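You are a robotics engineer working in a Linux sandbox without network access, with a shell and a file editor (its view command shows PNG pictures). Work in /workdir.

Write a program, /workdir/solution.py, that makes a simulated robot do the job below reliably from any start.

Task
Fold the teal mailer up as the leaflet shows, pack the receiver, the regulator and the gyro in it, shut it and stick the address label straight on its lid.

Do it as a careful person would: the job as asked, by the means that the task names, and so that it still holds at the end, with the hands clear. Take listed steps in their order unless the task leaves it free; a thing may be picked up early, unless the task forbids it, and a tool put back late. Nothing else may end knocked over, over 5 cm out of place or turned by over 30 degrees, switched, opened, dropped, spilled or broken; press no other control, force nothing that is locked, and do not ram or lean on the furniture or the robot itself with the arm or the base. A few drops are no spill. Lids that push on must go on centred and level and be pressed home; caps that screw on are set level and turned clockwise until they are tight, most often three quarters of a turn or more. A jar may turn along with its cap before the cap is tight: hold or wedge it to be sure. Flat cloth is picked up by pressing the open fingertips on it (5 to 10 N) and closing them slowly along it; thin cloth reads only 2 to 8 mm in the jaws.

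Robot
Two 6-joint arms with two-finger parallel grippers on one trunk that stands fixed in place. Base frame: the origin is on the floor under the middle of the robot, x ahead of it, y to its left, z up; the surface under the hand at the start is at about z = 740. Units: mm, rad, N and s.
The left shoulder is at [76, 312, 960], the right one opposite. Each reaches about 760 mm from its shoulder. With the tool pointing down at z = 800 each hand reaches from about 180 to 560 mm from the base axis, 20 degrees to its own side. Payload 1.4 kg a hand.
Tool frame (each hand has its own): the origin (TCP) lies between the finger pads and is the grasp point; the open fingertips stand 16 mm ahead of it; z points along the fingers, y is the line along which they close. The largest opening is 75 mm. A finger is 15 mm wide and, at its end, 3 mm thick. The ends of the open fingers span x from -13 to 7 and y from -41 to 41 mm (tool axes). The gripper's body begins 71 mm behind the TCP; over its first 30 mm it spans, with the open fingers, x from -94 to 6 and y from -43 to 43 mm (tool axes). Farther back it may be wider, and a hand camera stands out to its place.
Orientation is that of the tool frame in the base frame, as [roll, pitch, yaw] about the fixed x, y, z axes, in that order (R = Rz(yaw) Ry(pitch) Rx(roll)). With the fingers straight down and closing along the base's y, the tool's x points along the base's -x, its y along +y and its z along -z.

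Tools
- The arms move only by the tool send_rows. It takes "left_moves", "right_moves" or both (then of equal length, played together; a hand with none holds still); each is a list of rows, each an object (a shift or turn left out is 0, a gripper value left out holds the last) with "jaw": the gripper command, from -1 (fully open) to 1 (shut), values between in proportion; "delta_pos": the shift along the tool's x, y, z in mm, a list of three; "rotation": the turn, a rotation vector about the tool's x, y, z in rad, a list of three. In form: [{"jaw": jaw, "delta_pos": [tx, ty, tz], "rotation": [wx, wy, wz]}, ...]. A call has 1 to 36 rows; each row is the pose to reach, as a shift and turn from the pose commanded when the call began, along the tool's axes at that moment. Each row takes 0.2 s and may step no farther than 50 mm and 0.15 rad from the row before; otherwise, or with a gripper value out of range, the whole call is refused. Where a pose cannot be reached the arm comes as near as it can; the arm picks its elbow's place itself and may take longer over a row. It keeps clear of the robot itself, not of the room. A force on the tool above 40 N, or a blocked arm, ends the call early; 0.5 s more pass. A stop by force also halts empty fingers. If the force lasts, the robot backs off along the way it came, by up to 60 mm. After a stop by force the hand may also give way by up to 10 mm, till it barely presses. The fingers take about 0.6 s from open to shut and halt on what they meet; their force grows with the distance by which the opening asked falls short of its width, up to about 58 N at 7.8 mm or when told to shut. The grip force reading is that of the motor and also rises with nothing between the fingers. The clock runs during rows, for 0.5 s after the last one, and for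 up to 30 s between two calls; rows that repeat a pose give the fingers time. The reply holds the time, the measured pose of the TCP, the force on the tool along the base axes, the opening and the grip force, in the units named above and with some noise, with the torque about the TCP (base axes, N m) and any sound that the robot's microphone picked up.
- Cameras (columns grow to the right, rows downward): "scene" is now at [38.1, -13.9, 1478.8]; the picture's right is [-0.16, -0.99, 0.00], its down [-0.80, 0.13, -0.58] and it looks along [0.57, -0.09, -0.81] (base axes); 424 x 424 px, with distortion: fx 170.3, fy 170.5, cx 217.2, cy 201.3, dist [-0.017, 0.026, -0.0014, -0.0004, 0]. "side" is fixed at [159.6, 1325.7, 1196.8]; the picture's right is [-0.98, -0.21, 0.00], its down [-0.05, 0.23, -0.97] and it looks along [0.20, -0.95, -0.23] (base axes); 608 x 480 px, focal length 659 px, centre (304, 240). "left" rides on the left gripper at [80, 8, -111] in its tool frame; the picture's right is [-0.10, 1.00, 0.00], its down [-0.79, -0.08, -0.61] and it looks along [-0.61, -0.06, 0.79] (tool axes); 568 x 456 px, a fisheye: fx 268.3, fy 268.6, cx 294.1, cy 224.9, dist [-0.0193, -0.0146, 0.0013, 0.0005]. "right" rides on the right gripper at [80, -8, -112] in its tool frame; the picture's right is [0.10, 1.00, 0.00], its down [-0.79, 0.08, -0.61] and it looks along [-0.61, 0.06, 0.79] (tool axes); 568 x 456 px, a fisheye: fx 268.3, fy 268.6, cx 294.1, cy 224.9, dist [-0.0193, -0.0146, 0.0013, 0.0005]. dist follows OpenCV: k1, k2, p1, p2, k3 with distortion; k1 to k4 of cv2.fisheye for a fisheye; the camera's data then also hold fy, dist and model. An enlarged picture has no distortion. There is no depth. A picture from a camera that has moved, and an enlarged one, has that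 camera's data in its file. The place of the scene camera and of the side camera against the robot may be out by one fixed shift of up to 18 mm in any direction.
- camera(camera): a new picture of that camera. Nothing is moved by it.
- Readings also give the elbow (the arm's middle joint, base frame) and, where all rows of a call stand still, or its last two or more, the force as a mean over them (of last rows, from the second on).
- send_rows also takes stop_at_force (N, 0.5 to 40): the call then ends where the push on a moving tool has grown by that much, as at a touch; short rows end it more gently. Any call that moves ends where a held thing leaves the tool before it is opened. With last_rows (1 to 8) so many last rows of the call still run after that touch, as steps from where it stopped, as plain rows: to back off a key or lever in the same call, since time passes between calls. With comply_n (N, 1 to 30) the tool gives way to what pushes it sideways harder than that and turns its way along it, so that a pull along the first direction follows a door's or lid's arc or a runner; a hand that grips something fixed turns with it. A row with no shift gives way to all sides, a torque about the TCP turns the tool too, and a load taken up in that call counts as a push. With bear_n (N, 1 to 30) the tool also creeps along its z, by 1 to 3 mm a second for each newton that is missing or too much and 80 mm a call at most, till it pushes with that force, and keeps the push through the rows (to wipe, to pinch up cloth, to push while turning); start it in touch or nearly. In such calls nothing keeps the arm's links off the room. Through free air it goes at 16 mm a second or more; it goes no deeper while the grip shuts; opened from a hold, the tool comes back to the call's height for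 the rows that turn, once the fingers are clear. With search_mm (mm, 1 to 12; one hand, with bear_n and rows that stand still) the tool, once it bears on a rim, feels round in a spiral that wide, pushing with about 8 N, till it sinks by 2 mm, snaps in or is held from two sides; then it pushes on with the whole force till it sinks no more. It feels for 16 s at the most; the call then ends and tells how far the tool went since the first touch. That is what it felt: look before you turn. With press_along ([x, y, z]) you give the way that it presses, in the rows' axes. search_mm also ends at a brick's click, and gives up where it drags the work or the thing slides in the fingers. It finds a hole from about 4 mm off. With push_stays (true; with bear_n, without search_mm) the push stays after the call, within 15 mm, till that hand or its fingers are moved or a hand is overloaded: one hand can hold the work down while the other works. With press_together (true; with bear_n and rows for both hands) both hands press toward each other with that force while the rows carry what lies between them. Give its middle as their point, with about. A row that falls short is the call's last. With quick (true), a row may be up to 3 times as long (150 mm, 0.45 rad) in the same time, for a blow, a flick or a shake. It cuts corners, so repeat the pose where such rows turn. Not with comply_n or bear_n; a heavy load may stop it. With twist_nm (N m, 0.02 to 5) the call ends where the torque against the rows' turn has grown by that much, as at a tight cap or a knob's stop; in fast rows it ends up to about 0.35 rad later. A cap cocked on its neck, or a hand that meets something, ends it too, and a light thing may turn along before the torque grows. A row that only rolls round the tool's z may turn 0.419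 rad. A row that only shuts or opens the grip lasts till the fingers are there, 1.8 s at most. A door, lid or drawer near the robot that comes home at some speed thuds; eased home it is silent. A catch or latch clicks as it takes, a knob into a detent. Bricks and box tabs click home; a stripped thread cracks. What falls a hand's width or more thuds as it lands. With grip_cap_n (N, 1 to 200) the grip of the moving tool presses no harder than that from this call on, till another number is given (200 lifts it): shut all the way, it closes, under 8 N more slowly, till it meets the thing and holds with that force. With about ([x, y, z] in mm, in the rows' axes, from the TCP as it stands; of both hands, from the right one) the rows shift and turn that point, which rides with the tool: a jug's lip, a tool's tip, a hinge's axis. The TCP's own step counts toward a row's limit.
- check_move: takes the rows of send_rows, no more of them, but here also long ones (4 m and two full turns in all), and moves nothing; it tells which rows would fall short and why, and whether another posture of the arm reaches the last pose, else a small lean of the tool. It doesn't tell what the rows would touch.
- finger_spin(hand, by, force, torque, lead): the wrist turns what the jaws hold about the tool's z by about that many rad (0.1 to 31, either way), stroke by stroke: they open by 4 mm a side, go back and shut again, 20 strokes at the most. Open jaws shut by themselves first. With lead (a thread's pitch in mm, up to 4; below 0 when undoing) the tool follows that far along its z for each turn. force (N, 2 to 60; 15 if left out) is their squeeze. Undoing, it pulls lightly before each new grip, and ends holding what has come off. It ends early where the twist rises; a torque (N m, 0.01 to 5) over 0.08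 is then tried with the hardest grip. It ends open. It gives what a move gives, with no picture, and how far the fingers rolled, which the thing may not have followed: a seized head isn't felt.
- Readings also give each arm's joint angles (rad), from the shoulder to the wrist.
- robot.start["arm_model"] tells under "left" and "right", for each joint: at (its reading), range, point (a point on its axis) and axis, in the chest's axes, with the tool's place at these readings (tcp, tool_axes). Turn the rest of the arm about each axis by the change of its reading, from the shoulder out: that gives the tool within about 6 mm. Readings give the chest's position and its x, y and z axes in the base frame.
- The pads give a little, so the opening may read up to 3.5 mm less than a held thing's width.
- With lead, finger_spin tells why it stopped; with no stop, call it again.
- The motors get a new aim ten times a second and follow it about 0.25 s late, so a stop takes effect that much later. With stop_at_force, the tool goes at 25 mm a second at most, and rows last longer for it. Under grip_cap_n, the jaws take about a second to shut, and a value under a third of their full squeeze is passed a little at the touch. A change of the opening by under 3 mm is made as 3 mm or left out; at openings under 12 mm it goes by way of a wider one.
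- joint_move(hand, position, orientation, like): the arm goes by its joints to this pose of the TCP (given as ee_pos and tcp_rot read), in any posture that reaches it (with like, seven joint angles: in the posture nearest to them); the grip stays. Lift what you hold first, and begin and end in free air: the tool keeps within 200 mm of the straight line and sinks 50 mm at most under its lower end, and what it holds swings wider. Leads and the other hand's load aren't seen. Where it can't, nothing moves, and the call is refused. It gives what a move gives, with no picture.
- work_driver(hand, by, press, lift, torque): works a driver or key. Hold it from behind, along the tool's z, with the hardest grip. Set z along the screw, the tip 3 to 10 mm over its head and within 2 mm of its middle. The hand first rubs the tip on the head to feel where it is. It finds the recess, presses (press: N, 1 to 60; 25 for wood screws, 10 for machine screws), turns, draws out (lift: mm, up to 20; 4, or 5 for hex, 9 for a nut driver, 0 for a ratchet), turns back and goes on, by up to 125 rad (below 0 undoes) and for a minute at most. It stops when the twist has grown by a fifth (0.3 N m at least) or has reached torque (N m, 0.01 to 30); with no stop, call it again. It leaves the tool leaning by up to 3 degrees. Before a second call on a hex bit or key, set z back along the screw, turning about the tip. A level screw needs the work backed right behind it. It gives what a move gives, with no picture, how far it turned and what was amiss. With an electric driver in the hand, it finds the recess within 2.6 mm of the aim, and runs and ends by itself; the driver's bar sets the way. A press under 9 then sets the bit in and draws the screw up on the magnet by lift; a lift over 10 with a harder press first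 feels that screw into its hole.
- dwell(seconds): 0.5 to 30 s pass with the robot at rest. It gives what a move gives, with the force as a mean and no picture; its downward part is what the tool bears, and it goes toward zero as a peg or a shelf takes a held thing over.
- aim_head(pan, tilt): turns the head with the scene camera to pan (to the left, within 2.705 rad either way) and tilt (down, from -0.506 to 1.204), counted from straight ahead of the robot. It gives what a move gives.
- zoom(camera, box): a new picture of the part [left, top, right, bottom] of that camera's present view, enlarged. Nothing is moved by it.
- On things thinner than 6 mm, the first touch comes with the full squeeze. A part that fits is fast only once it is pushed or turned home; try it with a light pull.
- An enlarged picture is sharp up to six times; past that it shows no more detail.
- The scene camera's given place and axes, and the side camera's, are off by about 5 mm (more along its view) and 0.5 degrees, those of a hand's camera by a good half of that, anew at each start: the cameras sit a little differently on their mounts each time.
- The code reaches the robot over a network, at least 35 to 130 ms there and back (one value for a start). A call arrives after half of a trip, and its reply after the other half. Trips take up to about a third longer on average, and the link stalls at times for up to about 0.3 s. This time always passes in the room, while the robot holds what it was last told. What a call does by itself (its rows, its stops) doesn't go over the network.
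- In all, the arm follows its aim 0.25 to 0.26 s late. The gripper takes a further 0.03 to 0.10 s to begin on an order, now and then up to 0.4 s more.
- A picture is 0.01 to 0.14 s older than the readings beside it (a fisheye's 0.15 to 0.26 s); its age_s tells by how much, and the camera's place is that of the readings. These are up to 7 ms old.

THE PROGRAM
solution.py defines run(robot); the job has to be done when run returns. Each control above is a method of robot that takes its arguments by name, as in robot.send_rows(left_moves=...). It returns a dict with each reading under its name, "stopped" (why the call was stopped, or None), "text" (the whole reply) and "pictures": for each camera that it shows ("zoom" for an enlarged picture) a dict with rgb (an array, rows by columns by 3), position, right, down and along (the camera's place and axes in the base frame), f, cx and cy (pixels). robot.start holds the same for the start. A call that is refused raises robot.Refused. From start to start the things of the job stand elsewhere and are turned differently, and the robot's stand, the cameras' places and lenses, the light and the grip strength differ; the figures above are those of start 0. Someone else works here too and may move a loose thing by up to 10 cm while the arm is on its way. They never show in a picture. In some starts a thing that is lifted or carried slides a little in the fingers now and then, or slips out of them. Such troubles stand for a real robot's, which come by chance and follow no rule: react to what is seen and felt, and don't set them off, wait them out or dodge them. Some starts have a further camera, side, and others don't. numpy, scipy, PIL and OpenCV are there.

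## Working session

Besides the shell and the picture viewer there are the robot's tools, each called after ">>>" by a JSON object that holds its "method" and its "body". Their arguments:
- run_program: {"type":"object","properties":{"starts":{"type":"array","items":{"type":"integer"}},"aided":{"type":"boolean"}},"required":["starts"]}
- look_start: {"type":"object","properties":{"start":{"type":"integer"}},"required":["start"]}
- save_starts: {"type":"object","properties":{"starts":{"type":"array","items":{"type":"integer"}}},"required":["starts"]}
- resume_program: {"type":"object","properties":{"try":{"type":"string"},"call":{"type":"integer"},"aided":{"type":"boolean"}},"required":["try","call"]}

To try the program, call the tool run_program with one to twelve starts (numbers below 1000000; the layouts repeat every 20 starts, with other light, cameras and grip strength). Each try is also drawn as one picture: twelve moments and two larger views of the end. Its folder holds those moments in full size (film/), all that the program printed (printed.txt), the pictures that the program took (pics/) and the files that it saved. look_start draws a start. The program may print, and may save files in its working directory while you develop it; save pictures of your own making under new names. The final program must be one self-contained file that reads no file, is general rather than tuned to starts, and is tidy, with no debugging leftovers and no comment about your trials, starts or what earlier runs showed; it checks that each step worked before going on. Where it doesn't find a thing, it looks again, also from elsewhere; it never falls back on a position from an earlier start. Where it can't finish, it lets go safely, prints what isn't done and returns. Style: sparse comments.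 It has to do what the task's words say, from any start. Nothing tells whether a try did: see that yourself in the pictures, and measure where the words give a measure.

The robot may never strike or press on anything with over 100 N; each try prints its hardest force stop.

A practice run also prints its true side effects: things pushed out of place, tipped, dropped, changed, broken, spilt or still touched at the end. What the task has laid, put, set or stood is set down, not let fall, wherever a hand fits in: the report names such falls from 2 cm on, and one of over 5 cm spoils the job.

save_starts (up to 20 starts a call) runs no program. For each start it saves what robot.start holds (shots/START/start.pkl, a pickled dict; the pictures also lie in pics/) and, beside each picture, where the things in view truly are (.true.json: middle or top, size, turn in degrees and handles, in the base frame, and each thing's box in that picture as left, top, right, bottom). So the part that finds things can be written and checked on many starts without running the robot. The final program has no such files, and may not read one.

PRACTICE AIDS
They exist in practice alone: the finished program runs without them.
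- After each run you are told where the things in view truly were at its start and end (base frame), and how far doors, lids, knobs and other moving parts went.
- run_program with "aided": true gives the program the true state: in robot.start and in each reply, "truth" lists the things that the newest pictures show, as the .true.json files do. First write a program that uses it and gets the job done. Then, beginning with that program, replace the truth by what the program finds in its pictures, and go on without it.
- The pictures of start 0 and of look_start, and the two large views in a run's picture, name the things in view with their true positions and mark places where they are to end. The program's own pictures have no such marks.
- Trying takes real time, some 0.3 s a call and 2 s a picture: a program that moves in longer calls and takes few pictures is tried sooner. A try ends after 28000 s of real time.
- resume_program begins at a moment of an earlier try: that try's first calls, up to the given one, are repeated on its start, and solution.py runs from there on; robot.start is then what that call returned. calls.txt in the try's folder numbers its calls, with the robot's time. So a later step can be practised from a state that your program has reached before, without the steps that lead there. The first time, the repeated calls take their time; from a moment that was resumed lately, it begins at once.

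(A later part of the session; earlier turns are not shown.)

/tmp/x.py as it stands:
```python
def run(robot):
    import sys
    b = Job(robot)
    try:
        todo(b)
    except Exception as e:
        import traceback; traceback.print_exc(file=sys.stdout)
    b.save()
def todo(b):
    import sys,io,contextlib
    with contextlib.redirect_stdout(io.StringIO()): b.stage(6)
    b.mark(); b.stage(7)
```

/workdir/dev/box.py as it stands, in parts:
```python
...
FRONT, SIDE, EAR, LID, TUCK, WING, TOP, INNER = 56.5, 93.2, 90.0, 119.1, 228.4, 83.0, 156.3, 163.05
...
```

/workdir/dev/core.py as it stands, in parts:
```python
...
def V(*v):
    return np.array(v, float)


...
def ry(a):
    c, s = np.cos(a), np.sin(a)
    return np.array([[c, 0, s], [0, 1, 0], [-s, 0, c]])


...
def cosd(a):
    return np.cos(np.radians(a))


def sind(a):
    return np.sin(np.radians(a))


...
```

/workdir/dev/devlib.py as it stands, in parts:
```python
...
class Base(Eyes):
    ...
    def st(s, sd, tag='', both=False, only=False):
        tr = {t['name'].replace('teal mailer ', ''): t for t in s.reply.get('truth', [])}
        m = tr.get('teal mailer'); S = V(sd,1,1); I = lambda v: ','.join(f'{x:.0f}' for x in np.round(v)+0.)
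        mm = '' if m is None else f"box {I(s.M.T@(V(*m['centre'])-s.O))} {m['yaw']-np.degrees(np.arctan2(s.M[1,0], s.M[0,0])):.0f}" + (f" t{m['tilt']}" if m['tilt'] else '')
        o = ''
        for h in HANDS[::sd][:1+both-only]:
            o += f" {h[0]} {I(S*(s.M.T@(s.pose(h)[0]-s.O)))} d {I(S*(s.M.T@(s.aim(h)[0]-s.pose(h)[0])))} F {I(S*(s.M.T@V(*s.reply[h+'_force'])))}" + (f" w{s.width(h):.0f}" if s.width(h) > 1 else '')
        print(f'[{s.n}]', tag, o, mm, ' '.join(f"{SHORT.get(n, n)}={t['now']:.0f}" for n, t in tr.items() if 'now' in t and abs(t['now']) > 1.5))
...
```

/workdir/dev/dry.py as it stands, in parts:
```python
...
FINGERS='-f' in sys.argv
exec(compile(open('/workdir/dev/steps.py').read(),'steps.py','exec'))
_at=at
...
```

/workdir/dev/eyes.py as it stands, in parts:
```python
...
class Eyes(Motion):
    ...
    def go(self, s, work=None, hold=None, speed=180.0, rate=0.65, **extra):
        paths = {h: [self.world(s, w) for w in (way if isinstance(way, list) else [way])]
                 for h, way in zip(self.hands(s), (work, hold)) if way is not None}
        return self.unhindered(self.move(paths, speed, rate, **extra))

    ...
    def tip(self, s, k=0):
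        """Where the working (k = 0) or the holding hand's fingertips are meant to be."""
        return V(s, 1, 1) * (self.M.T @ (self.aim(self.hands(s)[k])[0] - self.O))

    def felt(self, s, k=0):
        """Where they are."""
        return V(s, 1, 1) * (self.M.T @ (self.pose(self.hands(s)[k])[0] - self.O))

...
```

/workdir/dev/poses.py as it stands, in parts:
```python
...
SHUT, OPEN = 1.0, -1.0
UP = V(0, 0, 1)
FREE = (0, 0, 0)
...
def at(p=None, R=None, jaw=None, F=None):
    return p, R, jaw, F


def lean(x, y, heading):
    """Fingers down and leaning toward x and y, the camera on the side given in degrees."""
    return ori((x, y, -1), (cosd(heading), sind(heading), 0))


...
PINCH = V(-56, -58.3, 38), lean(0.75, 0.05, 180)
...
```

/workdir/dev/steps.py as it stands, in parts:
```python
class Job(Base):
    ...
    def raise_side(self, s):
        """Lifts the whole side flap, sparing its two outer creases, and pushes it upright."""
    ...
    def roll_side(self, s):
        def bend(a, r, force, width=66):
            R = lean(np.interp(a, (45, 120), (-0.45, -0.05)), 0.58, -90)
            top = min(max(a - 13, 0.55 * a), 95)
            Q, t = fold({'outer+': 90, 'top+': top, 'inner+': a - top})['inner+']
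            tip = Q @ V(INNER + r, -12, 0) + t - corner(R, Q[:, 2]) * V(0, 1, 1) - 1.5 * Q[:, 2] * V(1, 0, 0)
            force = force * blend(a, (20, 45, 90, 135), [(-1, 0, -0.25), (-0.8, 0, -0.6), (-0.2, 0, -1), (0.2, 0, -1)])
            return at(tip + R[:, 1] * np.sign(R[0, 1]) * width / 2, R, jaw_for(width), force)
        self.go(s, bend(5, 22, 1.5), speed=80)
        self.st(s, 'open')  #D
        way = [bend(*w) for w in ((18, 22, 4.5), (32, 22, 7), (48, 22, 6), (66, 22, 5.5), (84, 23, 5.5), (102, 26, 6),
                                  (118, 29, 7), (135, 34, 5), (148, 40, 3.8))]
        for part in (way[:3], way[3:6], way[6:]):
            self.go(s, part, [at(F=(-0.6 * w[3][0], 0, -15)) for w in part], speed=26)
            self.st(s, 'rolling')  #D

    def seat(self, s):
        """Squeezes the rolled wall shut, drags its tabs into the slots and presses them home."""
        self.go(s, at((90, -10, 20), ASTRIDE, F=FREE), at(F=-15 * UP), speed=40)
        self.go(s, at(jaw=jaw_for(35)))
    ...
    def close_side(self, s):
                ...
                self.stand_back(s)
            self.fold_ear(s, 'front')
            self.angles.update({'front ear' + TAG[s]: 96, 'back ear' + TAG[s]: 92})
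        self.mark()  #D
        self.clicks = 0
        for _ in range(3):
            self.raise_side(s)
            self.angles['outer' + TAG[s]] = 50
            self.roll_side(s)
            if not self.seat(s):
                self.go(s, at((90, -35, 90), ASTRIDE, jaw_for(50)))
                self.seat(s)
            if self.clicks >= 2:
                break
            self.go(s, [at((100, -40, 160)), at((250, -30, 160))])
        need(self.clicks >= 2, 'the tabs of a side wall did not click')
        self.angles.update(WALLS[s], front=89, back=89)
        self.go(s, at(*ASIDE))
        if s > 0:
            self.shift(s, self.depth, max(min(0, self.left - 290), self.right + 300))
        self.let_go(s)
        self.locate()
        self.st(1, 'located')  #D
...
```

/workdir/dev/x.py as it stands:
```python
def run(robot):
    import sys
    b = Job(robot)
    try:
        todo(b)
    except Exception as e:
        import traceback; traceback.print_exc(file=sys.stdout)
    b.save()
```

>>> {"method": "resume_program", "body": {"try": "104_start1", "call": 108, "aided": true}}

```text
start 1: the program ran to its end; ended at 254 s after 19 calls; force stops 0; side effects: ml box front is still touched; picture: runs/105_start1/film.png
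truly, at the start (base frame, mm): teal mailer middle [237.0, 4.0, 741.0], turned -77.0 degrees; receiver middle [443.0, 393.0, 752.0], turned 61.0 degrees; teal mailer inside top [241.0, 5.0, 743.0], turned -77.0 degrees; regulator middle [510.0, 360.0, 753.0], turned 68.0 degrees; gyro middle [376.0, 426.0, 752.0], turned 70.0 degrees; address label middle [278.0, -338.0, 815.0], turned -98.0 degrees; teal mailer back wall middle [323.0, 23.0, 741.0], turned to -0.0 degrees (shut 90.0, open 0.0); teal mailer right outer wall middle [264.0, -118.0, 741.0], turned to -0.0 degrees (shut 90.0, open 0.0); teal mailer right back ear middle [346.0, -89.0, 741.0], turned to 0.0 degrees (shut 90.0, open 0.0); teal mailer right wall top middle [271.0, -152.0, 741.0], turned to 0.0 degrees (shut 90.0, open 0.0); teal mailer front wall middle [151.0, -15.0, 741.0], turned to -0.0 degrees (shut 90.0, open 0.0); teal mailer right front ear middle [177.0, -127.0, 741.0], turned to -0.0 degrees (shut 90.0, open 0.0); spares tray middle [443.0, 393.0, 746.0], turned 64.0 degrees; teal mailer lid middle [407.0, 42.0, 741.0], turned to -0.0 degrees (shut 90.0, open 0.0); teal mailer right inner wall middle [279.0, -185.0, 741.0], turned to 0.0 degrees (shut 90.0, open 0.0); teal mailer right lid wing middle [430.0, -60.0, 741.0], turned to 0.0 degrees (shut 90.0, open 0.0)
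truly, at the end (base frame, mm): teal mailer middle [390.0, 0.0, 742.0], turned -90.0 degrees; receiver middle [443.0, 393.0, 752.0], turned 61.0 degrees; teal mailer inside top [394.0, 0.0, 743.0], turned -90.0 degrees; regulator middle [510.0, 360.0, 753.0], turned 68.0 degrees; gyro middle [376.0, 426.0, 752.0], turned 70.0 degrees; address label middle [278.0, -338.0, 815.0], turned -98.0 degrees; teal mailer right front ear middle [330.0, -115.0, 772.0], turned to -1.1 degrees (shut 90.0, open 0.0); teal mailer front wall middle [331.0, 0.0, 773.0], turned to 85.9 degrees (shut 90.0, open 0.0); teal mailer left inner wall middle [391.0, 194.0, 743.0], turned to 0.2 degrees (shut 90.0, open 0.0); teal mailer left wall top middle [391.0, 160.0, 742.0], turned to 0.0 degrees (shut 90.0, open 0.0); teal mailer left outer wall middle [391.0, 125.0, 742.0], turned to 0.7 degrees (shut 90.0, open 0.0); teal mailer right outer wall middle [389.0, -125.0, 742.0], turned to 0.2 degrees (shut 90.0, open 0.0); teal mailer left back ear middle [425.0, 92.0, 774.0], turned to 84.5 degrees (shut 90.0, open 0.0); teal mailer left front ear middle [356.0, 87.0, 773.0], turned to 97.4 degrees (shut 90.0, open 0.0); teal mailer left lid wing middle [456.0, 105.0, 860.0], turned to 0.7 degrees (shut 90.0, open 0.0); teal mailer right wall top middle [389.0, -160.0, 742.0], turned to 0.2 degrees (shut 90.0, open 0.0)
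truly, parts that move: teal mailer back wall turns from 90 (shut) to 0 (open) degrees: -0 at the start, -0 to 147 on the way, 85 at the end; teal mailer right outer wall turns from 90 (shut) to 0 (open) degrees: -0 at the start, -0 to 2.3 on the way, 0.2 at the end; teal mailer right back ear turns from 90 (shut) to 0 (open) degrees: 0 at the start, -24.8 to 0.1 on the way, -9.3 at the end; teal mailer right wall top turns from 90 (shut) to 0 (open) degrees: 0 at the start, 0 to 0.4 on the way, 0.2 at the end; teal mailer front wall turns from 90 (shut) to 0 (open) degrees: -0 at the start, -0 to 136.8 on the way, 85.9 at the end; teal mailer right front ear turns from 90 (shut) to 0 (open) degrees: -0 at the start, -4.1 to 2.2 on the way, -1.1 at the end; teal mailer lid turns from 90 (shut) to 0 (open) degrees: -0 at the start, -0.5 to 10.4 on the way, 1.4 at the end; teal mailer right inner wall turns from 90 (shut) to 0 (open) degrees: 0 at the start, 0 to 0 on the way, -0 at the end
```

```bash
cd /workdir && cat runs/105_*/out.txt | cut -c1-220
```

```text
110 edge pad [223.8  -2.6  -0.3] F [ 2.6 -1.8  1.3] w 40.1 tilt -7.4 hold [-56.5 -62.   35.8] {'left inner wall': 0.3, 'left wall top': -0.2, 'left outer wall': 0.0}
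112 3 pad [223.7  -2.6  -0.7] F [ 3.  -1.1  3.7] w 40.3 tilt -7.5 hold [-56.3 -62.4  35.5] {'left inner wall': 0.1, 'left wall top': -0.2, 'left outer wall': 0.0}
113 4.5 pad [222.9  -2.5  -0.7] F [ 6.  -2.5  6.2] w 40.3 tilt -7.5 hold [-55.9 -62.4  35.9] {'left inner wall': 0.1, 'left wall top': -0.2, 'left outer wall': 0.0}
114 6 pad [222.5  -2.6  -0.6] F [ 6.  -2.   2.9] w 40.3 tilt -7.6 hold [-55.4 -61.9  36.3] {'left inner wall': 0.1, 'left wall top': -0.2, 'left outer wall': 0.0}
116 ('a', 1) pad [222.5  -2.1   2.3] F [ 5.5 -0.1 -1.5] w 40.5 tilt -7.7 hold [-55.2 -61.9  36.3] {'left inner wall': 0.1, 'left wall top': -0.2, 'left outer wall': 1.0}
118 ('a', 3) pad [222.4  -2.1   8.1] F [ 4.8  0.5 -1.2] w 40.3 tilt -7.7 hold [-55.2 -61.9  36.3] {'left inner wall': 1.0, 'left wall top': 1.3, 'left outer wall': 2.4}
120 ('a', 5) pad [222.   -1.9  12.8] F [ 4.6 -1.  -1.8] w 40.3 tilt -7.8 hold [-55.2 -61.9  36.3] {'left inner wall': 2.3, 'left wall top': 2.6, 'left outer wall': 3.1}
122 ('a', 8) pad [221.4  -1.6  19.9] F [ 4.8 -0.2 -0.2] w 40.3 tilt -7.8 hold [-55.2 -61.9  36.3] {'left inner wall': 4.3, 'left wall top': 4.7, 'left outer wall': 4.3}
124 ('a', 16) pad [216.3  -1.9  37.5] F [ 4.5 -0.4 -0.5] w 40.3 tilt -8.0 hold [-55.2 -61.9  36.3] {'left inner wall': 9.1, 'left wall top': 9.5, 'left outer wall': 7.6}
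126 ('a', 24) pad [198.5  -1.8  55.3] F [ 0.4 -1.2 -0.7] w 40.0 tilt -10.4 hold [-55.1 -61.9  36.3] {'left inner wall': 0.2, 'left wall top': 0.0, 'left outer wall': 0.7}
MARK 127
```

```bash
cd /workdir && for s in runs/083*; do sed -n '/STAGE 3/,$p' $s/out.txt | grep -A1 pried | grep -v '^--' | sed -E 's/ (box [^ ]+ [^ ]+|[LR][fb]e=[-0-9]+|[FBL]=[-0-9]+|w40)//g'; done | head -30; sed -n 214,232p dev/steps_082.py | cut -c1-220; for s in 2 6 8 10 11 18 19; do ./o 104 $s | sed -n '/STAGE 3/,/STAGE 5/p' | grep -E "raised|heard|pressed" | sed -E 's/ (box [^ ]+ [^ ]+|[LR][fb]e=[-0-9]+|[FBL]=[-0-9]+|w40)//g' | tr '\n' ' ' | cut -c1-700; echo; done
```

```text
[109] pried  l 176,-2,53 d -2,2,3 F 7,0,5 w41 Li=46 Lt=11
[110] free  l 203,1,58 d 2,-1,1 F 0,0,-1 Li=20
[147] pried  r 162,-2,54 d 12,2,2 F 4,1,0 Ri=46 Rt=16 Lt=93 Li=86 Lo=90 Ro=5
[148] free  r 204,0,61 d 1,0,-2 F 1,0,-2 Ri=21 Lt=93 Li=86 Lo=90 Rt=5
[115] pried  l 172,1,56 d 2,-1,0 F 7,-1,5 Li=50 Lt=11
[116] free  l 205,0,59 d 0,0,0 F 0,-1,-1 Li=22
[109] pried  l 168,-2,56 d 6,2,0 F 5,-1,7 Li=52 Lt=10
[110] free  l 205,0,60 d 0,0,-1 F 0,0,-1 Li=23
[109] pried  l 171,-2,56 d 3,2,0 F 6,1,6 Li=51 Lt=10
[110] free  l 205,-1,59 d 0,1,0 F -1,2,-2 Li=22
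[147] pried  r 161,-2,52 d 13,2,4 F 4,1,1 Ri=41 Rt=17 Lt=94 Li=86 Lo=90 Ro=8
[148] free  r 205,1,60 d 0,-1,-1 F 0,0,-1 Ri=18 Lt=94 Li=86 Lo=90 Rt=5
[115] pried  l 160,0,52 d 14,0,4 F 4,1,1 Li=43 Lt=16 Lo=9
[116] free  l 205,1,58 d 0,-1,0 F -1,2,-1 Li=19 Lt=4
[153] pried  r 161,-6,49 d 13,6,7 F 4,1,1 t1 Ri=41 Rt=16 Li=87 Lt=93 Lo=90 Ro=8
[154] free  r 205,-1,60 d 0,1,-1 F 0,-2,0 t1 Ri=19 Li=87 Lt=93 Lo=90 Rt=5
[109] pried  l 160,-3,50 d 14,3,6 F 4,0,1 Li=47 Lt=13 Lo=7
[110] free  l 206,-2,57 d -1,2,2 F 0,0,-1 Li=21 Lt=2
[147] pried  r 161,-2,52 d 13,2,4 F 4,-1,0 Ri=49 Rt=13 Lt=93 Li=86 Lo=90 Ro=6
[148] free  r 205,0,59 d 0,0,-1 F 0,-1,0 Ri=22 Lt=93 Li=86 Lo=90 Rt=2
[110] pried  l 163,0,53 d 11,0,2 F 5,0,2 Li=55 Lt=13 Lo=2
[111] free  l 204,1,60 d 1,-1,-1 F -1,0,-2 Li=25 Lt=2
[115] pried  l 175,-1,55 d -1,1,1 F 7,0,6 Li=44 Lt=11
[116] free  l 203,0,59 d 2,0,-1 F -1,-1,-1 Li=19
[153] pried  r 162,-1,52 d 12,1,4 F 5,0,2 Ri=50 Rt=13 Li=86 Lt=93 Lo=90 Ro=4
[154] free  r 206,-1,59 d -1,1,0 F -1,1,-1 Ri=23 Li=86 Lt=93 Lo=90 Rt=2
        self.go(s, [push(e) for e in (130, 105, 80, 65)] + [at(push(65)[0] + V(45, -10, 55))], speed=100)
        self.st(s, 'free')  #D

    def raise_side(self, s):
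        self.pry(s, 'inner+', (222, 0, 0), lean(-0.14, 0.25, -90), 40, 10, 3, 70)
        R = lean(-0.45, 0.55, -90)
        edge = lambda x, z, F: at((x + 2, -4, z + 2), R, SHUT, F)
        self.go(s, [edge(245, 55, FREE), edge(241, 8, FREE)])
        way = [edge(SIDE + r * cosd(a), r * sind(a), 1.6 * V(-sind(a), 0, cosd(a))) for a, r in zip((15, 30, 45, 60, 74, 86, 97), (110, 110, 106, 100, 94, 88, 84))]
        self.go(s, [edge(232, 3, FREE), edge(208, 3, FREE)], speed=40)
        self.st(s, 'under')  #D
        self.go(s, [edge(203, 16, FREE)] + way[:3], speed=60)
        self.st(s, 'half')  #D
        self.go(s, way[3:], speed=60)
        self.st(s, 'raised')  #D

    def roll_side(self, s):
        def bend(a, r, width=66):
            R = lean(np.interp(a, (45, 120), (-0.45, -0.05)), 0.58, -90)
[114] raised  l 78,-5,93 d 6,1,-2 F 1,0,1 Lo=5 Lt=-2 [126] pressed  l 131,-75,14 d -45,69,52 F 1,-1,2 Lo=5 Lt=-2 Li=-2 [136] pressed  l 130,-74,14 d -44,68,52 F -1,0,1 Lo=5 Lt=-2 Li=-2 [144] raised  l 87,-1,92 d -2,-3,0 F 4,-2,1 Li=10 Lt=13 Lo=91 [155]  ! heard: click, click [158] pressed  l 87,-12,59 d -1,6,7 F -1,0,20 [184] raised  r 84,-3,94 d 1,-1,-3 F 4,-3,1 Ri=9 Rt=12 Ro=91 [196]  ! heard: click, click [199] pressed  r 89,-10,63 d -3,4,3 F -1,0,22 

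[114] raised  l 78,-3,93 d 6,-1,-2 F 1,-1,0 [126] pressed  l 126,-68,8 d -40,62,58 F 0,0,2 [136] pressed  l 127,-68,7 d -41,62,59 F 0,1,0 [144] raised  l 84,0,95 d 0,-4,-3 F 2,-2,0 Li=9 Lt=11 [157]  ! heard: click, click [160] pressed  l 88,-11,61 d -2,5,5 F 0,0,22 [186] raised  r 84,1,94 d 0,-5,-2 F 3,-3,1 Ri=9 Rt=11 Ro=91 [196]  ! heard: click, click [199] pressed  r 85,-11,62 d 1,5,4 F 0,1,23 

[113] raised  l 84,-1,93 d 0,-3,-2 F 3,-1,2 Li=9 Lt=12 Lo=91 [125]  ! heard: click, click [125] pressed  l 87,-11,62 d -1,5,4 F -1,-1,23 [151] raised  r 85,0,93 d -1,-4,-2 F 3,-3,2 Ri=7 Rt=10 Ro=91 [161]  ! heard: click, click [164] pressed  r 85,-12,60 d 1,6,6 F -2,1,20 

[113] raised  l 77,-4,96 d 7,0,-5 F 1,-2,-1 [125] pressed  l 126,-72,13 d -40,66,53 F 2,0,2 [135] pressed  l 127,-73,13 d -41,67,53 F 2,0,2 [143] raised  l 78,-4,94 d 6,0,-2 F 2,-1,0 [155] pressed  l 128,-73,12 d -42,67,54 F 1,-1,3 [165] pressed  l 128,-73,12 d -42,67,54 F 1,-1,1 [173] raised  l 85,-1,95 d -1,-3,-4 F 3,-2,2 Li=9 Lt=12 Lo=91 [182]  ! heard: click, click [185] pressed  l 89,-13,60 d -3,7,6 F 0,0,23 [211] raised  r 83,0,94 d 1,-4,-2 F 4,-1,1 Ri=10 Rt=12 Ro=91 [221]  ! heard: click, click [224] pressed  r 86,-11,60 d 0,5,6 F -2,0,22 

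[116] raised  l 85,-1,94 d 0,-3,-2 F 3,-2,1 Li=10 Lt=13 Lo=91 [125]  ! heard: click, click [128] pressed  l 87,-13,63 d -1,7,3 F 0,-1,24 [154] raised  r 77,-3,95 d 7,-1,-4 F 0,-1,1 [166] pressed  r 134,-67,5 d -48,61,61 F 0,1,1 t1 [176] pressed  r 133,-65,5 d -47,59,61 F 0,0,2 t1 [184] raised  r 86,-1,93 d -2,-3,-2 F 5,-3,2 Ri=8 Rt=11 Ro=91 [195]  ! heard: click, click [198] pressed  r 89,-10,61 d -3,4,5 F -1,0,23 

[113] raised  l 77,-5,94 d 7,1,-2 F 2,-2,0 [125] pressed  l 129,-72,8 d -43,66,58 F 0,0,2 [135] pressed  l 129,-73,8 d -43,67,58 F 1,0,1 [143] raised  l 85,-2,93 d -1,-2,-2 F 3,-2,1 Li=9 Lt=12 Lo=91 [152]  ! heard: click, click [155] pressed  l 87,-14,61 d -1,8,5 F 0,0,24 [181] raised  r 77,-5,95 d 7,1,-4 F 1,-1,2 [193] pressed  r 138,-75,7 d -52,69,59 F -1,2,1 t1 [203] pressed  r 138,-75,7 d -52,69,59 F 1,-1,2 t1 [211] raised  r 85,-2,92 d 0,-2,-1 F 3,-2,0 Ri=8 Rt=10 [220]  ! heard: click, click [223] pressed  r 88,-13,60 d -2,7,6 F -1,0,24 

[121] raised  l 84,-1,93 d 0,-3,-2 F 3,-1,2 Li=10 Lt=13 Lo=91 [131]  ! heard: click, click [134] pressed  l 88,-12,62 d -2,6,4 F 1,-1,23 [160] raised  r 83,-1,96 d 2,-3,-5 F 2,-2,1 Ri=9 Rt=12 Ro=91 [174]  ! heard: click, click [174] pressed  r 86,-12,61 d 0,6,5 F 0,0,23 
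```

```bash
cd /workdir && cp dev/steps.py dev/steps_104.py && python3 - <<'E'
p='dev/steps.py'; s=open(p).read()
a=s.index("    def raise_side(self"); b=s.index("    def roll_side(self")
s=s[:a]+'''    def raise_side(self, s):
        """The holding hand lifts the mailer till the fingers get behind the side flap's edge; they push it upright."""
        R = lean(-0.45, 0.55, -90)
        edge = lambda x, z, F=FREE: at((x + 2, -4, z + 2), R, SHUT, F)
        before = self.felt(s, 1)
        self.go(s, [edge(250, 85), edge(245, 7)], [at(F=FREE), at(PINCH[0] + 34 * UP)], speed=100)
        self.go(s, edge(215, 7), speed=50)
        self.st(s, 'under', True)  #D
        self.go(s, [edge(215, 10, (-2, 0, 0.5)), edge(215, 10, (-2.5, 0, 0.7))], [at(PINCH[0], F=(2, 0, 0)), at(F=(1, 0, -15))], speed=35)
        self.st(s, 'down', True)  #D
        arc = [edge(SIDE + r * cosd(a), r * sind(a), 1.6 * V(-sind(a), 0, cosd(a)))
               for a, r in zip((15, 30, 45, 60, 74, 86, 97), (110, 108, 104, 100, 96, 92, 90))]
        self.O = self.O + self.M @ ((self.felt(s, 1) - before) * V(s, 1, 0))
        self.go(s, arc[:2], speed=70)  #D
        self.st(s, 'half', True)  #D
        self.go(s, arc[2:], speed=70)
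        self.st(s, 'raised', True)  #D

'''+s[b:]
s=s.replace('''        for part in (way[:3], way[3:6], way[6:]):
            self.go(s, part, [at(F=(-0.6 * w[3][0], 0, -15)) for w in part], speed=26)
            self.st(s, 'rolling')  #D
''','''        for part in (way[:3], way[3:6], way[6:]):
            if np.linalg.norm(self.tip(s) - self.felt(s)) > 22:
                return False
            self.go(s, part, [at(F=(-0.6 * w[3][0], 0, -15)) for w in part], speed=26)
            self.st(s, 'rolling')  #D
        return True
''')
s=s.replace('''            self.roll_side(s)
            if not self.seat(s):''','''            if self.roll_side(s) and not self.seat(s):''')
s=s.replace("            self.go(s, [at((100, -40, 160)), at((250, -30, 160))])","            self.go(s, [at(F=FREE), at((100, -40, 160)), at((250, -30, 160))], at(F=-15 * UP))")
open(p,'w').write(s)
E
cat > dev/x1.py <<'E'
def todo(b):
    import sys; sys.stdout=open('out.txt','w',buffering=1)
    s=-1 if 'outer-' not in b.angles else 1
    b.clicks=0; b.st(s,'start',True); b.raise_side(s); print(b.roll_side(s), b.seat(s))
E
./mk "dev/x.py dev/x1.py" 104 108 1
```

```text
(no output)
```

>>> {"method": "resume_program", "body": {"try": "104_start1", "call": 108, "aided": true}}

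```text
start 1: the program ran to its end; ended at 278 s after 18 calls; force stops 0; side effects: ml box front is still touched; picture: runs/106_start1/film.png
truly, at the start (base frame, mm): teal mailer middle [237.0, 4.0, 741.0], turned -77.0 degrees; receiver middle [443.0, 393.0, 752.0], turned 61.0 degrees; teal mailer inside top [241.0, 5.0, 743.0], turned -77.0 degrees; regulator middle [510.0, 360.0, 753.0], turned 68.0 degrees; gyro middle [376.0, 426.0, 752.0], turned 70.0 degrees; address label middle [278.0, -338.0, 815.0], turned -98.0 degrees; teal mailer back wall middle [323.0, 23.0, 741.0], turned to -0.0 degrees (shut 90.0, open 0.0); teal mailer right outer wall middle [264.0, -118.0, 741.0], turned to -0.0 degrees (shut 90.0, open 0.0); teal mailer right back ear middle [346.0, -89.0, 741.0], turned to 0.0 degrees (shut 90.0, open 0.0); teal mailer right wall top middle [271.0, -152.0, 741.0], turned to 0.0 degrees (shut 90.0, open 0.0); teal mailer front wall middle [151.0, -15.0, 741.0], turned to -0.0 degrees (shut 90.0, open 0.0); teal mailer right front ear middle [177.0, -127.0, 741.0], turned to -0.0 degrees (shut 90.0, open 0.0); spares tray middle [443.0, 393.0, 746.0], turned 64.0 degrees; teal mailer lid middle [407.0, 42.0, 741.0], turned to -0.0 degrees (shut 90.0, open 0.0); teal mailer right inner wall middle [279.0, -185.0, 741.0], turned to 0.0 degrees (shut 90.0, open 0.0); teal mailer right lid wing middle [430.0, -60.0, 741.0], turned to 0.0 degrees (shut 90.0, open 0.0)
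truly, at the end (base frame, mm): teal mailer middle [388.0, -4.0, 741.0], turned -90.0 degrees; receiver middle [443.0, 393.0, 752.0], turned 61.0 degrees; teal mailer inside top [392.0, -4.0, 743.0], turned -90.0 degrees; regulator middle [510.0, 360.0, 753.0], turned 68.0 degrees; gyro middle [376.0, 426.0, 752.0], turned 70.0 degrees; address label middle [278.0, -338.0, 815.0], turned -98.0 degrees; teal mailer left inner wall middle [389.0, 101.0, 810.0], turned to 70.5 degrees (shut 90.0, open 0.0); teal mailer right front ear middle [329.0, -118.0, 772.0], turned to -1.1 degrees (shut 90.0, open 0.0); teal mailer front wall middle [330.0, -4.0, 773.0], turned to 87.6 degrees (shut 90.0, open 0.0); teal mailer left wall top middle [389.0, 129.0, 794.0], turned to 34.3 degrees (shut 90.0, open 0.0); teal mailer left front ear middle [356.0, 86.0, 773.0], turned to 89.9 degrees (shut 90.0, open 0.0); teal mailer left outer wall middle [389.0, 109.0, 766.0], turned to 51.5 degrees (shut 90.0, open 0.0); teal mailer left back ear middle [425.0, 88.0, 775.0], turned to 84.6 degrees (shut 90.0, open 0.0); teal mailer left lid wing middle [461.0, 101.0, 859.0], turned to 0.7 degrees (shut 90.0, open 0.0); teal mailer right outer wall middle [388.0, -129.0, 742.0], turned to 0.2 degrees (shut 90.0, open 0.0); teal mailer right wall top middle [387.0, -164.0, 742.0], turned to 0.2 degrees (shut 90.0, open 0.0)
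truly, parts that move: teal mailer back wall turns from 90 (shut) to 0 (open) degrees: -0 at the start, -0 to 81.1 on the way, 81.1 at the end; teal mailer right outer wall turns from 90 (shut) to 0 (open) degrees: -0 at the start, -0 to 0.2 on the way, 0.2 at the end; teal mailer right back ear turns from 90 (shut) to 0 (open) degrees: 0 at the start, -9.3 to 0 on the way, -9.3 at the end; teal mailer right wall top turns from 90 (shut) to 0 (open) degrees: 0 at the start, 0 to 0.2 on the way, 0.2 at the end; teal mailer front wall turns from 90 (shut) to 0 (open) degrees: -0 at the start, -0 to 87.6 on the way, 87.6 at the end; teal mailer right front ear turns from 90 (shut) to 0 (open) degrees: -0 at the start, -1.1 to -0 on the way, -1.1 at the end; teal mailer lid turns from 90 (shut) to 0 (open) degrees: -0 at the start, -0 to 0.8 on the way, 0.8 at the end; teal mailer right inner wall turns from 90 (shut) to 0 (open) degrees: 0 at the start, 0 to 0 on the way, 0 at the end
```

```bash
cd /workdir && W=200 ./o 106; grep -E "MARK|STAGE" runs/104_start18/out.txt | tr '\n' ' '
```

```text
[108] start  l 156,-35,84 d 1,0,0 F 0,2,-2 r -56,-62,36 d 3,-2,2 F -1,-1,17 w2 box -3,1,2 0 F=86 Lfe=97 Lbe=84
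[110] under  l 222,-5,6 d -5,1,3 F 2,0,1 r -57,-58,72 d 1,0,0 F 1,1,-2 w2 box 0,-2,18 0 t16 F=71 Lbe=84 Rbe=-9 Lfe=97
[111] down  l 218,-3,12 d -1,-1,0 F 3,0,-1 r -60,-62,36 d 4,3,2 F -2,-2,20 w2 box 1,0,1 0 Li=4 Lt=4 Lo=6 Rbe=-9 B=78 Lfe=97
[112] half  l 196,-2,57 d -8,-2,-1 F 3,0,-1 r -56,-62,36 d 4,3,2 F -2,-1,19 w2 box -3,-1,1 0 Li=15 F=87 Lt=28 Lo=12 Lbe=84 Lfe=97 Rbe=-9
[113] raised  l 79,-2,94 d 6,-2,-3 F 1,-2,1 r -56,-62,36 d 4,3,2 F -2,-1,18 w2 box -3,-1,1 0 Li=8 Lt=31 F=87 Lo=88 Lfe=97
[114] open  l 118,-4,86 d 6,-3,-4 F -1,2,0 w66 box -3,-1,1 0 Lt=29 Li=7 F=87 Lo=84 Lfe=97 Lbe=88
[115] rolling  l 92,-10,76 d 13,4,-2 F 1,-1,3 w66 box -3,-1,1 0 Lt=42 Li=12 Lo=91 Lfe=97 Lbe=92
[116] rolling  l 90,-11,53 d 3,5,7 F -1,2,3 w66 box -3,-1,1 0 Lt=69 Li=43 Lfe=97 Lbe=93
[117] rolling  l 96,-12,27 d 0,5,6 F 0,0,3 w66 box -3,-1,1 0 Lfe=93 Lo=88 Lt=63
[120] shut  l 90,-5,24 d 0,-5,-4 F 0,-1,3 w9 box -3,-1,2 0 Li=120 Lt=59 B=80
[122] slid  l 90,-7,21 d 0,-3,-8 F -1,-1,21 w8 box -3,-1,1 0 Li=120 Lt=59 B=81
[124] let go  l 87,-9,77 d -1,1,1 F 1,-1,0 box -3,-1,2 0 Li=74 Lt=36 Lo=51 Lbe=84
[125] pressed  l 83,-12,63 d 3,6,3 F -1,-2,24 box -3,-1,1 0 Li=81 Lt=36 Lo=54 Lbe=95 B=81
True False
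MARK 126
STAGE 0 MARK 38 STAGE 1 MARK 71 STAGE 2 MARK 89 STAGE 3 MARK 107 MARK 160 STAGE 4 MARK 175 MARK 230 STAGE 5 MARK 287 STAGE 6 MARK 308 STAGE 7 MARK 335 STAGE 8 MARK 358 STAGE 9 MARK 379 MARK 421 MARK 438 MARK 438 
```

```bash
cd /workdir && python3 - <<'E'
p='dev/steps.py'; s=open(p).read()
a=s.index("    def raise_side(self"); b=s.index("    def roll_side(self")
s=s[:a]+'''    def raise_side(self, s):
        """The holding hand lifts the mailer till the fingers get under the side flap's edge. They push it upright, sparing its two outer creases."""
        def push(x, z, a, across=1.6, along=0):
            F = across * V(-sind(a), 0, cosd(a)) - along * V(cosd(a), 0, sind(a))
            return at((x, -4, z), lean(np.interp(a, (30, 60), (-0.7, -0.45)), 0.55, -90), SHUT, F)
        before = self.felt(s, 1)
        self.go(s, [push(245, 85, 0, 0), push(240, 8, 0, 0)], [at(F=FREE), at(PINCH[0] + (45 if s < 0 else 33) * UP)], speed=100)
        self.go(s, push(216, 8, 0, 0), speed=50)
        self.st(s, 'under', True)  #D
        self.go(s, [push(212, 9, 14, 1, 1), at()], [at(PINCH[0], F=(1, 0, 0)), at(F=-15 * UP)], speed=35)
        self.st(s, 'down', True)  #D
        self.O = self.O + self.M @ ((self.felt(s, 1) - before) * V(s, 1, 0))
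        way = [push(SIDE + 129 * cosd(a) - 8, 129 * sind(a) - 22, a, 1, 1) for a in (22, 30, 38)]
        way += [push(SIDE + r * cosd(a) + 2, r * sind(a) + 2, a) for a, r in zip((45, 60, 74, 86, 97), (104, 100, 96, 92, 90))]
        self.go(s, way[:1], speed=70)  #D
        self.st(s, 'half', True)  #D
        self.go(s, way[1:3], speed=70)  #D
        self.st(s, 'half', True)  #D
        self.go(s, way[3:], speed=70)
        self.st(s, 'raised', True)  #D

'''+s[b:]
open(p,'w').write(s)
E
./mk "dev/x.py dev/x1.py" 104 108 1
```

```text
(no output)
```

>>> {"method": "resume_program", "body": {"try": "104_start1", "call": 108, "aided": true}}

```text
start 1: the program ran to its end; ended at 280 s after 19 calls; force stops 0; side effects: ml box front is still touched; picture: runs/107_start1/film.png
truly, at the start (base frame, mm): teal mailer middle [237.0, 4.0, 741.0], turned -77.0 degrees; receiver middle [443.0, 393.0, 752.0], turned 61.0 degrees; teal mailer inside top [241.0, 5.0, 743.0], turned -77.0 degrees; regulator middle [510.0, 360.0, 753.0], turned 68.0 degrees; gyro middle [376.0, 426.0, 752.0], turned 70.0 degrees; address label middle [278.0, -338.0, 815.0], turned -98.0 degrees; teal mailer back wall middle [323.0, 23.0, 741.0], turned to -0.0 degrees (shut 90.0, open 0.0); teal mailer right outer wall middle [264.0, -118.0, 741.0], turned to -0.0 degrees (shut 90.0, open 0.0); teal mailer right back ear middle [346.0, -89.0, 741.0], turned to 0.0 degrees (shut 90.0, open 0.0); teal mailer right wall top middle [271.0, -152.0, 741.0], turned to 0.0 degrees (shut 90.0, open 0.0); teal mailer front wall middle [151.0, -15.0, 741.0], turned to -0.0 degrees (shut 90.0, open 0.0); teal mailer right front ear middle [177.0, -127.0, 741.0],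 turned to -0.0 degrees (shut 90.0, open 0.0); spares tray middle [443.0, 393.0, 746.0], turned 64.0 degrees; teal mailer lid middle [407.0, 42.0, 741.0], turned to -0.0 degrees (shut 90.0, open 0.0); teal mailer right inner wall middle [279.0, -185.0, 741.0], turned to 0.0 degrees (shut 90.0, open 0.0); teal mailer right lid wing middle [430.0, -60.0, 741.0], turned to 0.0 degrees (shut 90.0, open 0.0)
truly, at the end (base frame, mm): teal mailer middle [387.0, -5.0, 742.0], turned -90.0 degrees; receiver middle [443.0, 393.0, 752.0], turned 61.0 degrees; teal mailer inside top [391.0, -5.0, 743.0], turned -90.0 degrees; regulator middle [510.0, 360.0, 753.0], turned 68.0 degrees; gyro middle [376.0, 426.0, 752.0], turned 70.0 degrees; address label middle [278.0, -338.0, 815.0], turned -98.0 degrees; teal mailer left inner wall middle [387.0, 100.0, 811.0], turned to 71.3 degrees (shut 90.0, open 0.0); teal mailer right front ear middle [328.0, -120.0, 772.0], turned to -1.1 degrees (shut 90.0, open 0.0); teal mailer front wall middle [329.0, -5.0, 773.0], turned to 88.1 degrees (shut 90.0, open 0.0); teal mailer left wall top middle [387.0, 128.0, 794.0], turned to 31.4 degrees (shut 90.0, open 0.0); teal mailer left front ear middle [354.0, 85.0, 772.0], turned to 90.0 degrees (shut 90.0, open 0.0); teal mailer left outer wall middle [387.0, 108.0, 766.0], turned to 51.6 degrees (shut 90.0, open 0.0); teal mailer left lid wing middle [457.0, 100.0, 859.0], turned to 0.7 degrees (shut 90.0, open 0.0); teal mailer left back ear middle [422.0, 87.0, 774.0], turned to 84.6 degrees (shut 90.0, open 0.0); teal mailer right outer wall middle [386.0, -130.0, 742.0], turned to 0.2 degrees (shut 90.0, open 0.0); teal mailer right wall top middle [386.0, -165.0, 742.0], turned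 to 0.2 degrees (shut 90.0, open 0.0)
truly, parts that move: teal mailer back wall turns from 90 (shut) to 0 (open) degrees: -0 at the start, -0 to 80.3 on the way, 80.3 at the end; teal mailer right outer wall turns from 90 (shut) to 0 (open) degrees: -0 at the start, -0 to 0.2 on the way, 0.2 at the end; teal mailer right back ear turns from 90 (shut) to 0 (open) degrees: 0 at the start, -8.9 to 0 on the way, -8.4 at the end; teal mailer right wall top turns from 90 (shut) to 0 (open) degrees: 0 at the start, 0 to 0.2 on the way, 0.2 at the end; teal mailer front wall turns from 90 (shut) to 0 (open) degrees: -0 at the start, -0 to 88.1 on the way, 88.1 at the end; teal mailer right front ear turns from 90 (shut) to 0 (open) degrees: -0 at the start, -1.1 to -0 on the way, -1.1 at the end; teal mailer lid turns from 90 (shut) to 0 (open) degrees: -0 at the start, -0 to 0.6 on the way, 0.6 at the end; teal mailer right inner wall turns from 90 (shut) to 0 (open) degrees: 0 at the start, 0 to 0 on the way, 0 at the end
```

```bash
cd /workdir && W=200 ./o 107; ./mk "dev/x.py dev/x1.py" 104 175 18
```

```text
[108] start  l 156,-35,84 d 1,0,0 F 0,2,-2 r -56,-62,36 d 3,-2,2 F -1,-1,17 w2 box -3,1,2 0 F=86 Lfe=97 Lbe=84
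[110] under  l 218,-6,4 d -2,2,4 F 2,2,-2 r -57,-59,83 d 1,0,0 F 0,0,-1 w2 box 0,-4,24 0 t22 F=65 Lbe=84 Lfe=97 Rbe=-9
[111] down  l 213,-3,10 d -1,-1,-1 F 2,0,0 r -62,-62,36 d 6,4,2 F -2,-1,20 w2 box 3,-2,2 0 Li=4 Lt=5 Lo=7 Rbe=-8 B=76 Lbe=84
[112] half  l 213,-3,25 d -8,-1,2 F 6,1,-1 r -57,-62,36 d 7,4,2 F -2,-2,20 w2 box -3,-3,1 0 Li=11 Lt=11 Lo=8 Lbe=84 Lfe=97 Rbe=-8
[113] half  l 188,-2,59 d -1,-2,-1 F 2,0,-1 r -57,-62,36 d 7,4,2 F -1,-2,20 w2 box -3,-2,1 0 Li=14 Lt=31 Lo=15 Lbe=84 Lfe=97
[114] raised  l 83,-3,91 d 1,-1,0 F 3,-1,2 r -57,-62,36 d 7,4,2 F -2,-2,20 w2 box -3,-2,1 0 Li=5 Lt=24 Lo=91 Lfe=97 Lbe=92
[115] open  l 121,-6,84 d 3,0,-3 F 0,2,0 w66 box -3,-2,2 0 Li=4 Lt=20 Lo=88 Lfe=97
[116] rolling  l 95,-11,76 d 10,5,-1 F 3,-1,2 w66 box -3,-2,1 0 Lt=42 Li=12 Lo=91 Lfe=97 Lbe=93
[117] rolling  l 91,-11,53 d 2,5,7 F 1,-2,3 w66 box -3,-2,1 0 Lt=64 Li=47 Lfe=97 Lbe=97
[118] rolling  l 94,-10,27 d 2,4,5 F -1,0,4 w66 box -3,-2,1 0 Lfe=96 Lt=54 Lbe=91 B=77
[121] shut  l 91,-6,22 d -1,-4,-2 F -2,-1,2 w8 box -3,-2,2 0 Li=124 Lt=55 B=78
[123] slid  l 91,-9,10 d -1,-1,3 F 0,2,13 w10 box -4,-2,1 0 Li=122 Lt=56 B=80
[125] let go  l 85,-8,77 d 1,0,1 F -2,1,0 box -4,-3,2 0 Li=78 Lt=33 Lo=51 Lbe=84
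[126] pressed  l 66,-12,59 d 20,6,7 F -4,0,18 box -4,-3,1 0 Li=83 Lt=33 Lo=71 Lbe=136
True False
MARK 127
```

>>> {"method": "resume_program", "body": {"try": "104_start18", "call": 175, "aided": true}}

```text
start 18: the program ran to its end; ended at 446 s after 19 calls; force stops 0; side effects: ml box front is still touched; picture: runs/108_start18/film.png
truly, at the start (base frame, mm): teal mailer middle [311.0, -14.0, 741.0], turned -72.0 degrees; receiver middle [422.0, 374.0, 752.0], turned -10.0 degrees; teal mailer inside top [315.0, -13.0, 743.0], turned -72.0 degrees; regulator middle [412.0, 300.0, 753.0], turned -3.0 degrees; gyro middle [432.0, 449.0, 752.0], turned -1.0 degrees; address label middle [358.0, -368.0, 815.0], turned -70.0 degrees; teal mailer front wall middle [227.0, -40.0, 741.0], turned to 0.0 degrees (shut 90.0, open 0.0); sunscreen middle [265.0, 585.0, 781.0], turned -100.0 degrees; teal mailer right front ear middle [263.0, -150.0, 741.0], turned to -0.0 degrees (shut 90.0, open 0.0); teal mailer right outer wall middle [349.0, -133.0, 741.0], turned to -0.0 degrees (shut 90.0, open 0.0); teal mailer right wall top middle [359.0, -166.0, 741.0], turned to 0.0 degrees (shut 90.0, open 0.0); teal mailer back wall middle [395.0, 13.0, 741.0], turned to -0.0 degrees (shut 90.0, open 0.0); teal mailer left front ear middle [194.0, 69.0, 741.0], turned to -0.0 degrees (shut 90.0, open 0.0); teal mailer right back ear middle [428.0, -97.0, 741.0], turned to 0.0 degrees (shut 90.0, open 0.0); teal mailer left outer wall middle [273.0, 105.0, 741.0], turned to -0.0 degrees (shut 90.0, open 0.0); teal mailer right inner wall middle [370.0, -199.0, 741.0], turned to 0.0 degrees (shut 90.0, open 0.0)
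truly, at the end (base frame, mm): teal mailer middle [404.0, 56.0, 742.0], turned -89.0 degrees; receiver middle [422.0, 374.0, 752.0], turned -10.0 degrees; teal mailer inside top [408.0, 56.0, 744.0], turned -89.0 degrees; regulator middle [412.0, 300.0, 753.0], turned -3.0 degrees; gyro middle [432.0, 449.0, 752.0], turned -1.0 degrees; address label middle [358.0, -368.0, 815.0], turned -70.0 degrees; teal mailer left front ear middle [370.0, 145.0, 772.0], turned to 89.5 degrees (shut 90.0, open 0.0); teal mailer right wall top middle [405.0, -34.0, 805.0], turned to 93.7 degrees (shut 90.0, open 0.0); teal mailer left inner wall middle [402.0, 142.0, 774.0], turned to 86.0 degrees (shut 90.0, open 0.0); teal mailer left wall top middle [401.0, 146.0, 805.0], turned to 93.4 degrees (shut 90.0, open 0.0); teal mailer left outer wall middle [402.0, 149.0, 774.0], turned to 89.6 degrees (shut 90.0, open 0.0); teal mailer front wall middle [346.0, 55.0, 773.0], turned to 88.8 degrees (shut 90.0, open 0.0); teal mailer right front ear middle [373.0, -35.0, 772.0], turned to 89.5 degrees (shut 90.0, open 0.0); teal mailer right outer wall middle [405.0, -38.0, 774.0], turned to 89.6 degrees (shut 90.0, open 0.0); teal mailer right inner wall middle [405.0, -31.0, 774.0], turned to 85.6 degrees (shut 90.0, open 0.0); teal mailer right lid wing middle [462.0, -48.0, 861.0], turned to 0.0 degrees (shut 90.0, open 0.0)
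truly, parts that move: teal mailer front wall turns from 90 (shut) to 0 (open) degrees: 0 at the start, 0 to 136.8 on the way, 88.8 at the end; teal mailer right front ear turns from 90 (shut) to 0 (open) degrees: -0 at the start, -4.2 to 170.2 on the way, 89.5 at the end; teal mailer right outer wall turns from 90 (shut) to 0 (open) degrees: -0 at the start, -0 to 90.6 on the way, 89.6 at the end; teal mailer right wall top turns from 90 (shut) to 0 (open) degrees: 0 at the start, 0 to 98.1 on the way, 93.7 at the end; teal mailer back wall turns from 90 (shut) to 0 (open) degrees: -0 at the start, -0 to 146 on the way, 88.2 at the end; teal mailer left front ear turns from 90 (shut) to 0 (open) degrees: -0 at the start, -4.2 to 171.2 on the way, 89.5 at the end; teal mailer right back ear turns from 90 (shut) to 0 (open) degrees: 0 at the start, -22 to 169.3 on the way, 89.5 at the end; teal mailer left outer wall turns from 90 (shut) to 0 (open) degrees: -0 at the start, -0.3 to 90.7 on the way, 89.6 at the end
```

```bash
cd /workdir && W=200 ./o 108
```

```text
[175] start  r 157,-35,84 d 0,1,1 F -1,1,-2 l -59,-62,34 d 3,5,4 F -1,0,18 w2 box -9,9,2 1 Rfe=99
[177] under  r 216,-7,5 d 0,3,3 F 0,0,1 l -58,-60,71 d 2,2,0 F -1,0,-1 w2 box -10,6,35 1
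[178] down  r 210,-7,8 d 2,3,1 F 1,0,-2 l -60,-65,34 d 4,6,4 F 0,0,18 w2 box -10,6,2 1 Ri=5 Rt=6 Ro=10
[179] half  r 204,-4,27 d 1,0,0 F 2,2,-2 l -59,-62,34 d 4,6,4 F 0,0,17 w2 box -9,9,2 1 Ri=8 Rt=9 Ro=15 Rfe=99
[180] half  r 186,-4,58 d 0,0,-1 F 2,1,0 l -59,-62,34 d 4,6,4 F 0,1,17 w2 box -9,9,2 1 Ri=10 Rt=11 Ro=28 Rfe=99
[181] raised  r 85,-2,93 d 0,-2,-2 F 4,-2,2 l -59,-62,34 d 4,6,4 F 1,1,16 w2 box -9,9,2 1 Ri=8 Rt=10 Ro=91 Rfe=99
[182] open  r 118,-4,84 d 6,-2,-3 F 0,3,-1 w66 box -9,9,2 1 Ri=4 Rt=8 Rfe=99
[183] rolling  r 97,-7,75 d 8,1,-1 F 3,0,1 w66 box -9,9,2 1 Rt=38 Ri=12 Ro=91 Rfe=99 Rbe=98
[184] rolling  r 92,-9,54 d 1,2,6 F 0,0,3 w66 box -9,9,2 1 Rt=96 Rfe=98 Ri=12 Rbe=98
[185] rolling  r 97,-11,26 d -1,4,6 F -2,-1,3 w66 box -9,9,2 1 Rt=98 Ri=53
[188] shut  r 88,-5,23 d 2,-5,-3 F -1,-1,2 w9 box -9,9,2 1 Ri=106 Rt=74
[190]  ! heard: click, click
[190] slid  r 89,-10,6 d 1,0,7 F -2,2,10 w10 box -9,9,1 1 Ri=99 Rt=82
[192] let go  r 86,-9,75 d 0,1,3 F 2,-2,1 box -9,9,2 1 t1 Rt=82 Ri=97
[193] pressed  r 87,-14,60 d -1,8,6 F -1,-2,23 box -9,9,1 1
True True
MARK 194
```

```bash
cd /workdir && python3 - <<'E'
p='dev/steps.py'; s=open(p).read()
a=s.index("    def raise_side(self"); b=s.index("    def roll_side(self")
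s=s[:a]+'''    def raise_side(self, s):
        """The holding hand lifts the mailer till the fingers get under the side flap's edge.
        They follow that edge up with the lightest push, which spares the two outer creases."""
        def push(x, z, a, across=0, along=0):
            F = across * V(-sind(a), 0, cosd(a)) - along * V(cosd(a), 0, sind(a))
            return at((x, -4, z), lean(np.interp(a, (35, 60), (-0.7, -0.45)), 0.55, -90), SHUT, F)
        before = self.felt(s, 1)
        self.go(s, [push(245, 85, 0), push(240, 8, 0)], [at(F=FREE), at(PINCH[0] + (52 if s < 0 else 33) * UP)], speed=100)
        self.go(s, push(217, 8, 0), speed=50)
        self.st(s, 'under', True)  #D
        self.go(s, [push(self.felt(s)[0] - 5, 9, 14, 0.8, 0.8), at()], [at(PINCH[0], F=(1, 0, 0)), at(F=-15 * UP)], speed=35)
        self.st(s, 'down', True)  #D
        self.O = self.O + self.M @ ((self.felt(s, 1) - before) * V(s, 1, 0))
        for _ in range(4):
            x, _, z = ry(np.radians(-8)) @ (self.felt(s) + V(6 - SIDE, 0, 20))
            self.go(s, push(x + SIDE - 6, z - 20, np.degrees(np.arctan2(z, x)), 1, 0.9), speed=50)
            self.st(s, 'half')  #D
        self.go(s, [push(SIDE + r * cosd(a) + 2, r * sind(a) + 2, a, 1.6) for a, r in ((52, 105), (62, 101), (74, 96), (86, 92), (97, 90))], speed=70)
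        self.st(s, 'raised', True)  #D

'''+s[b:]
open(p,'w').write(s)
E
./mk "dev/x.py dev/x1.py" 104 108 1
```

```text
(no output)
```

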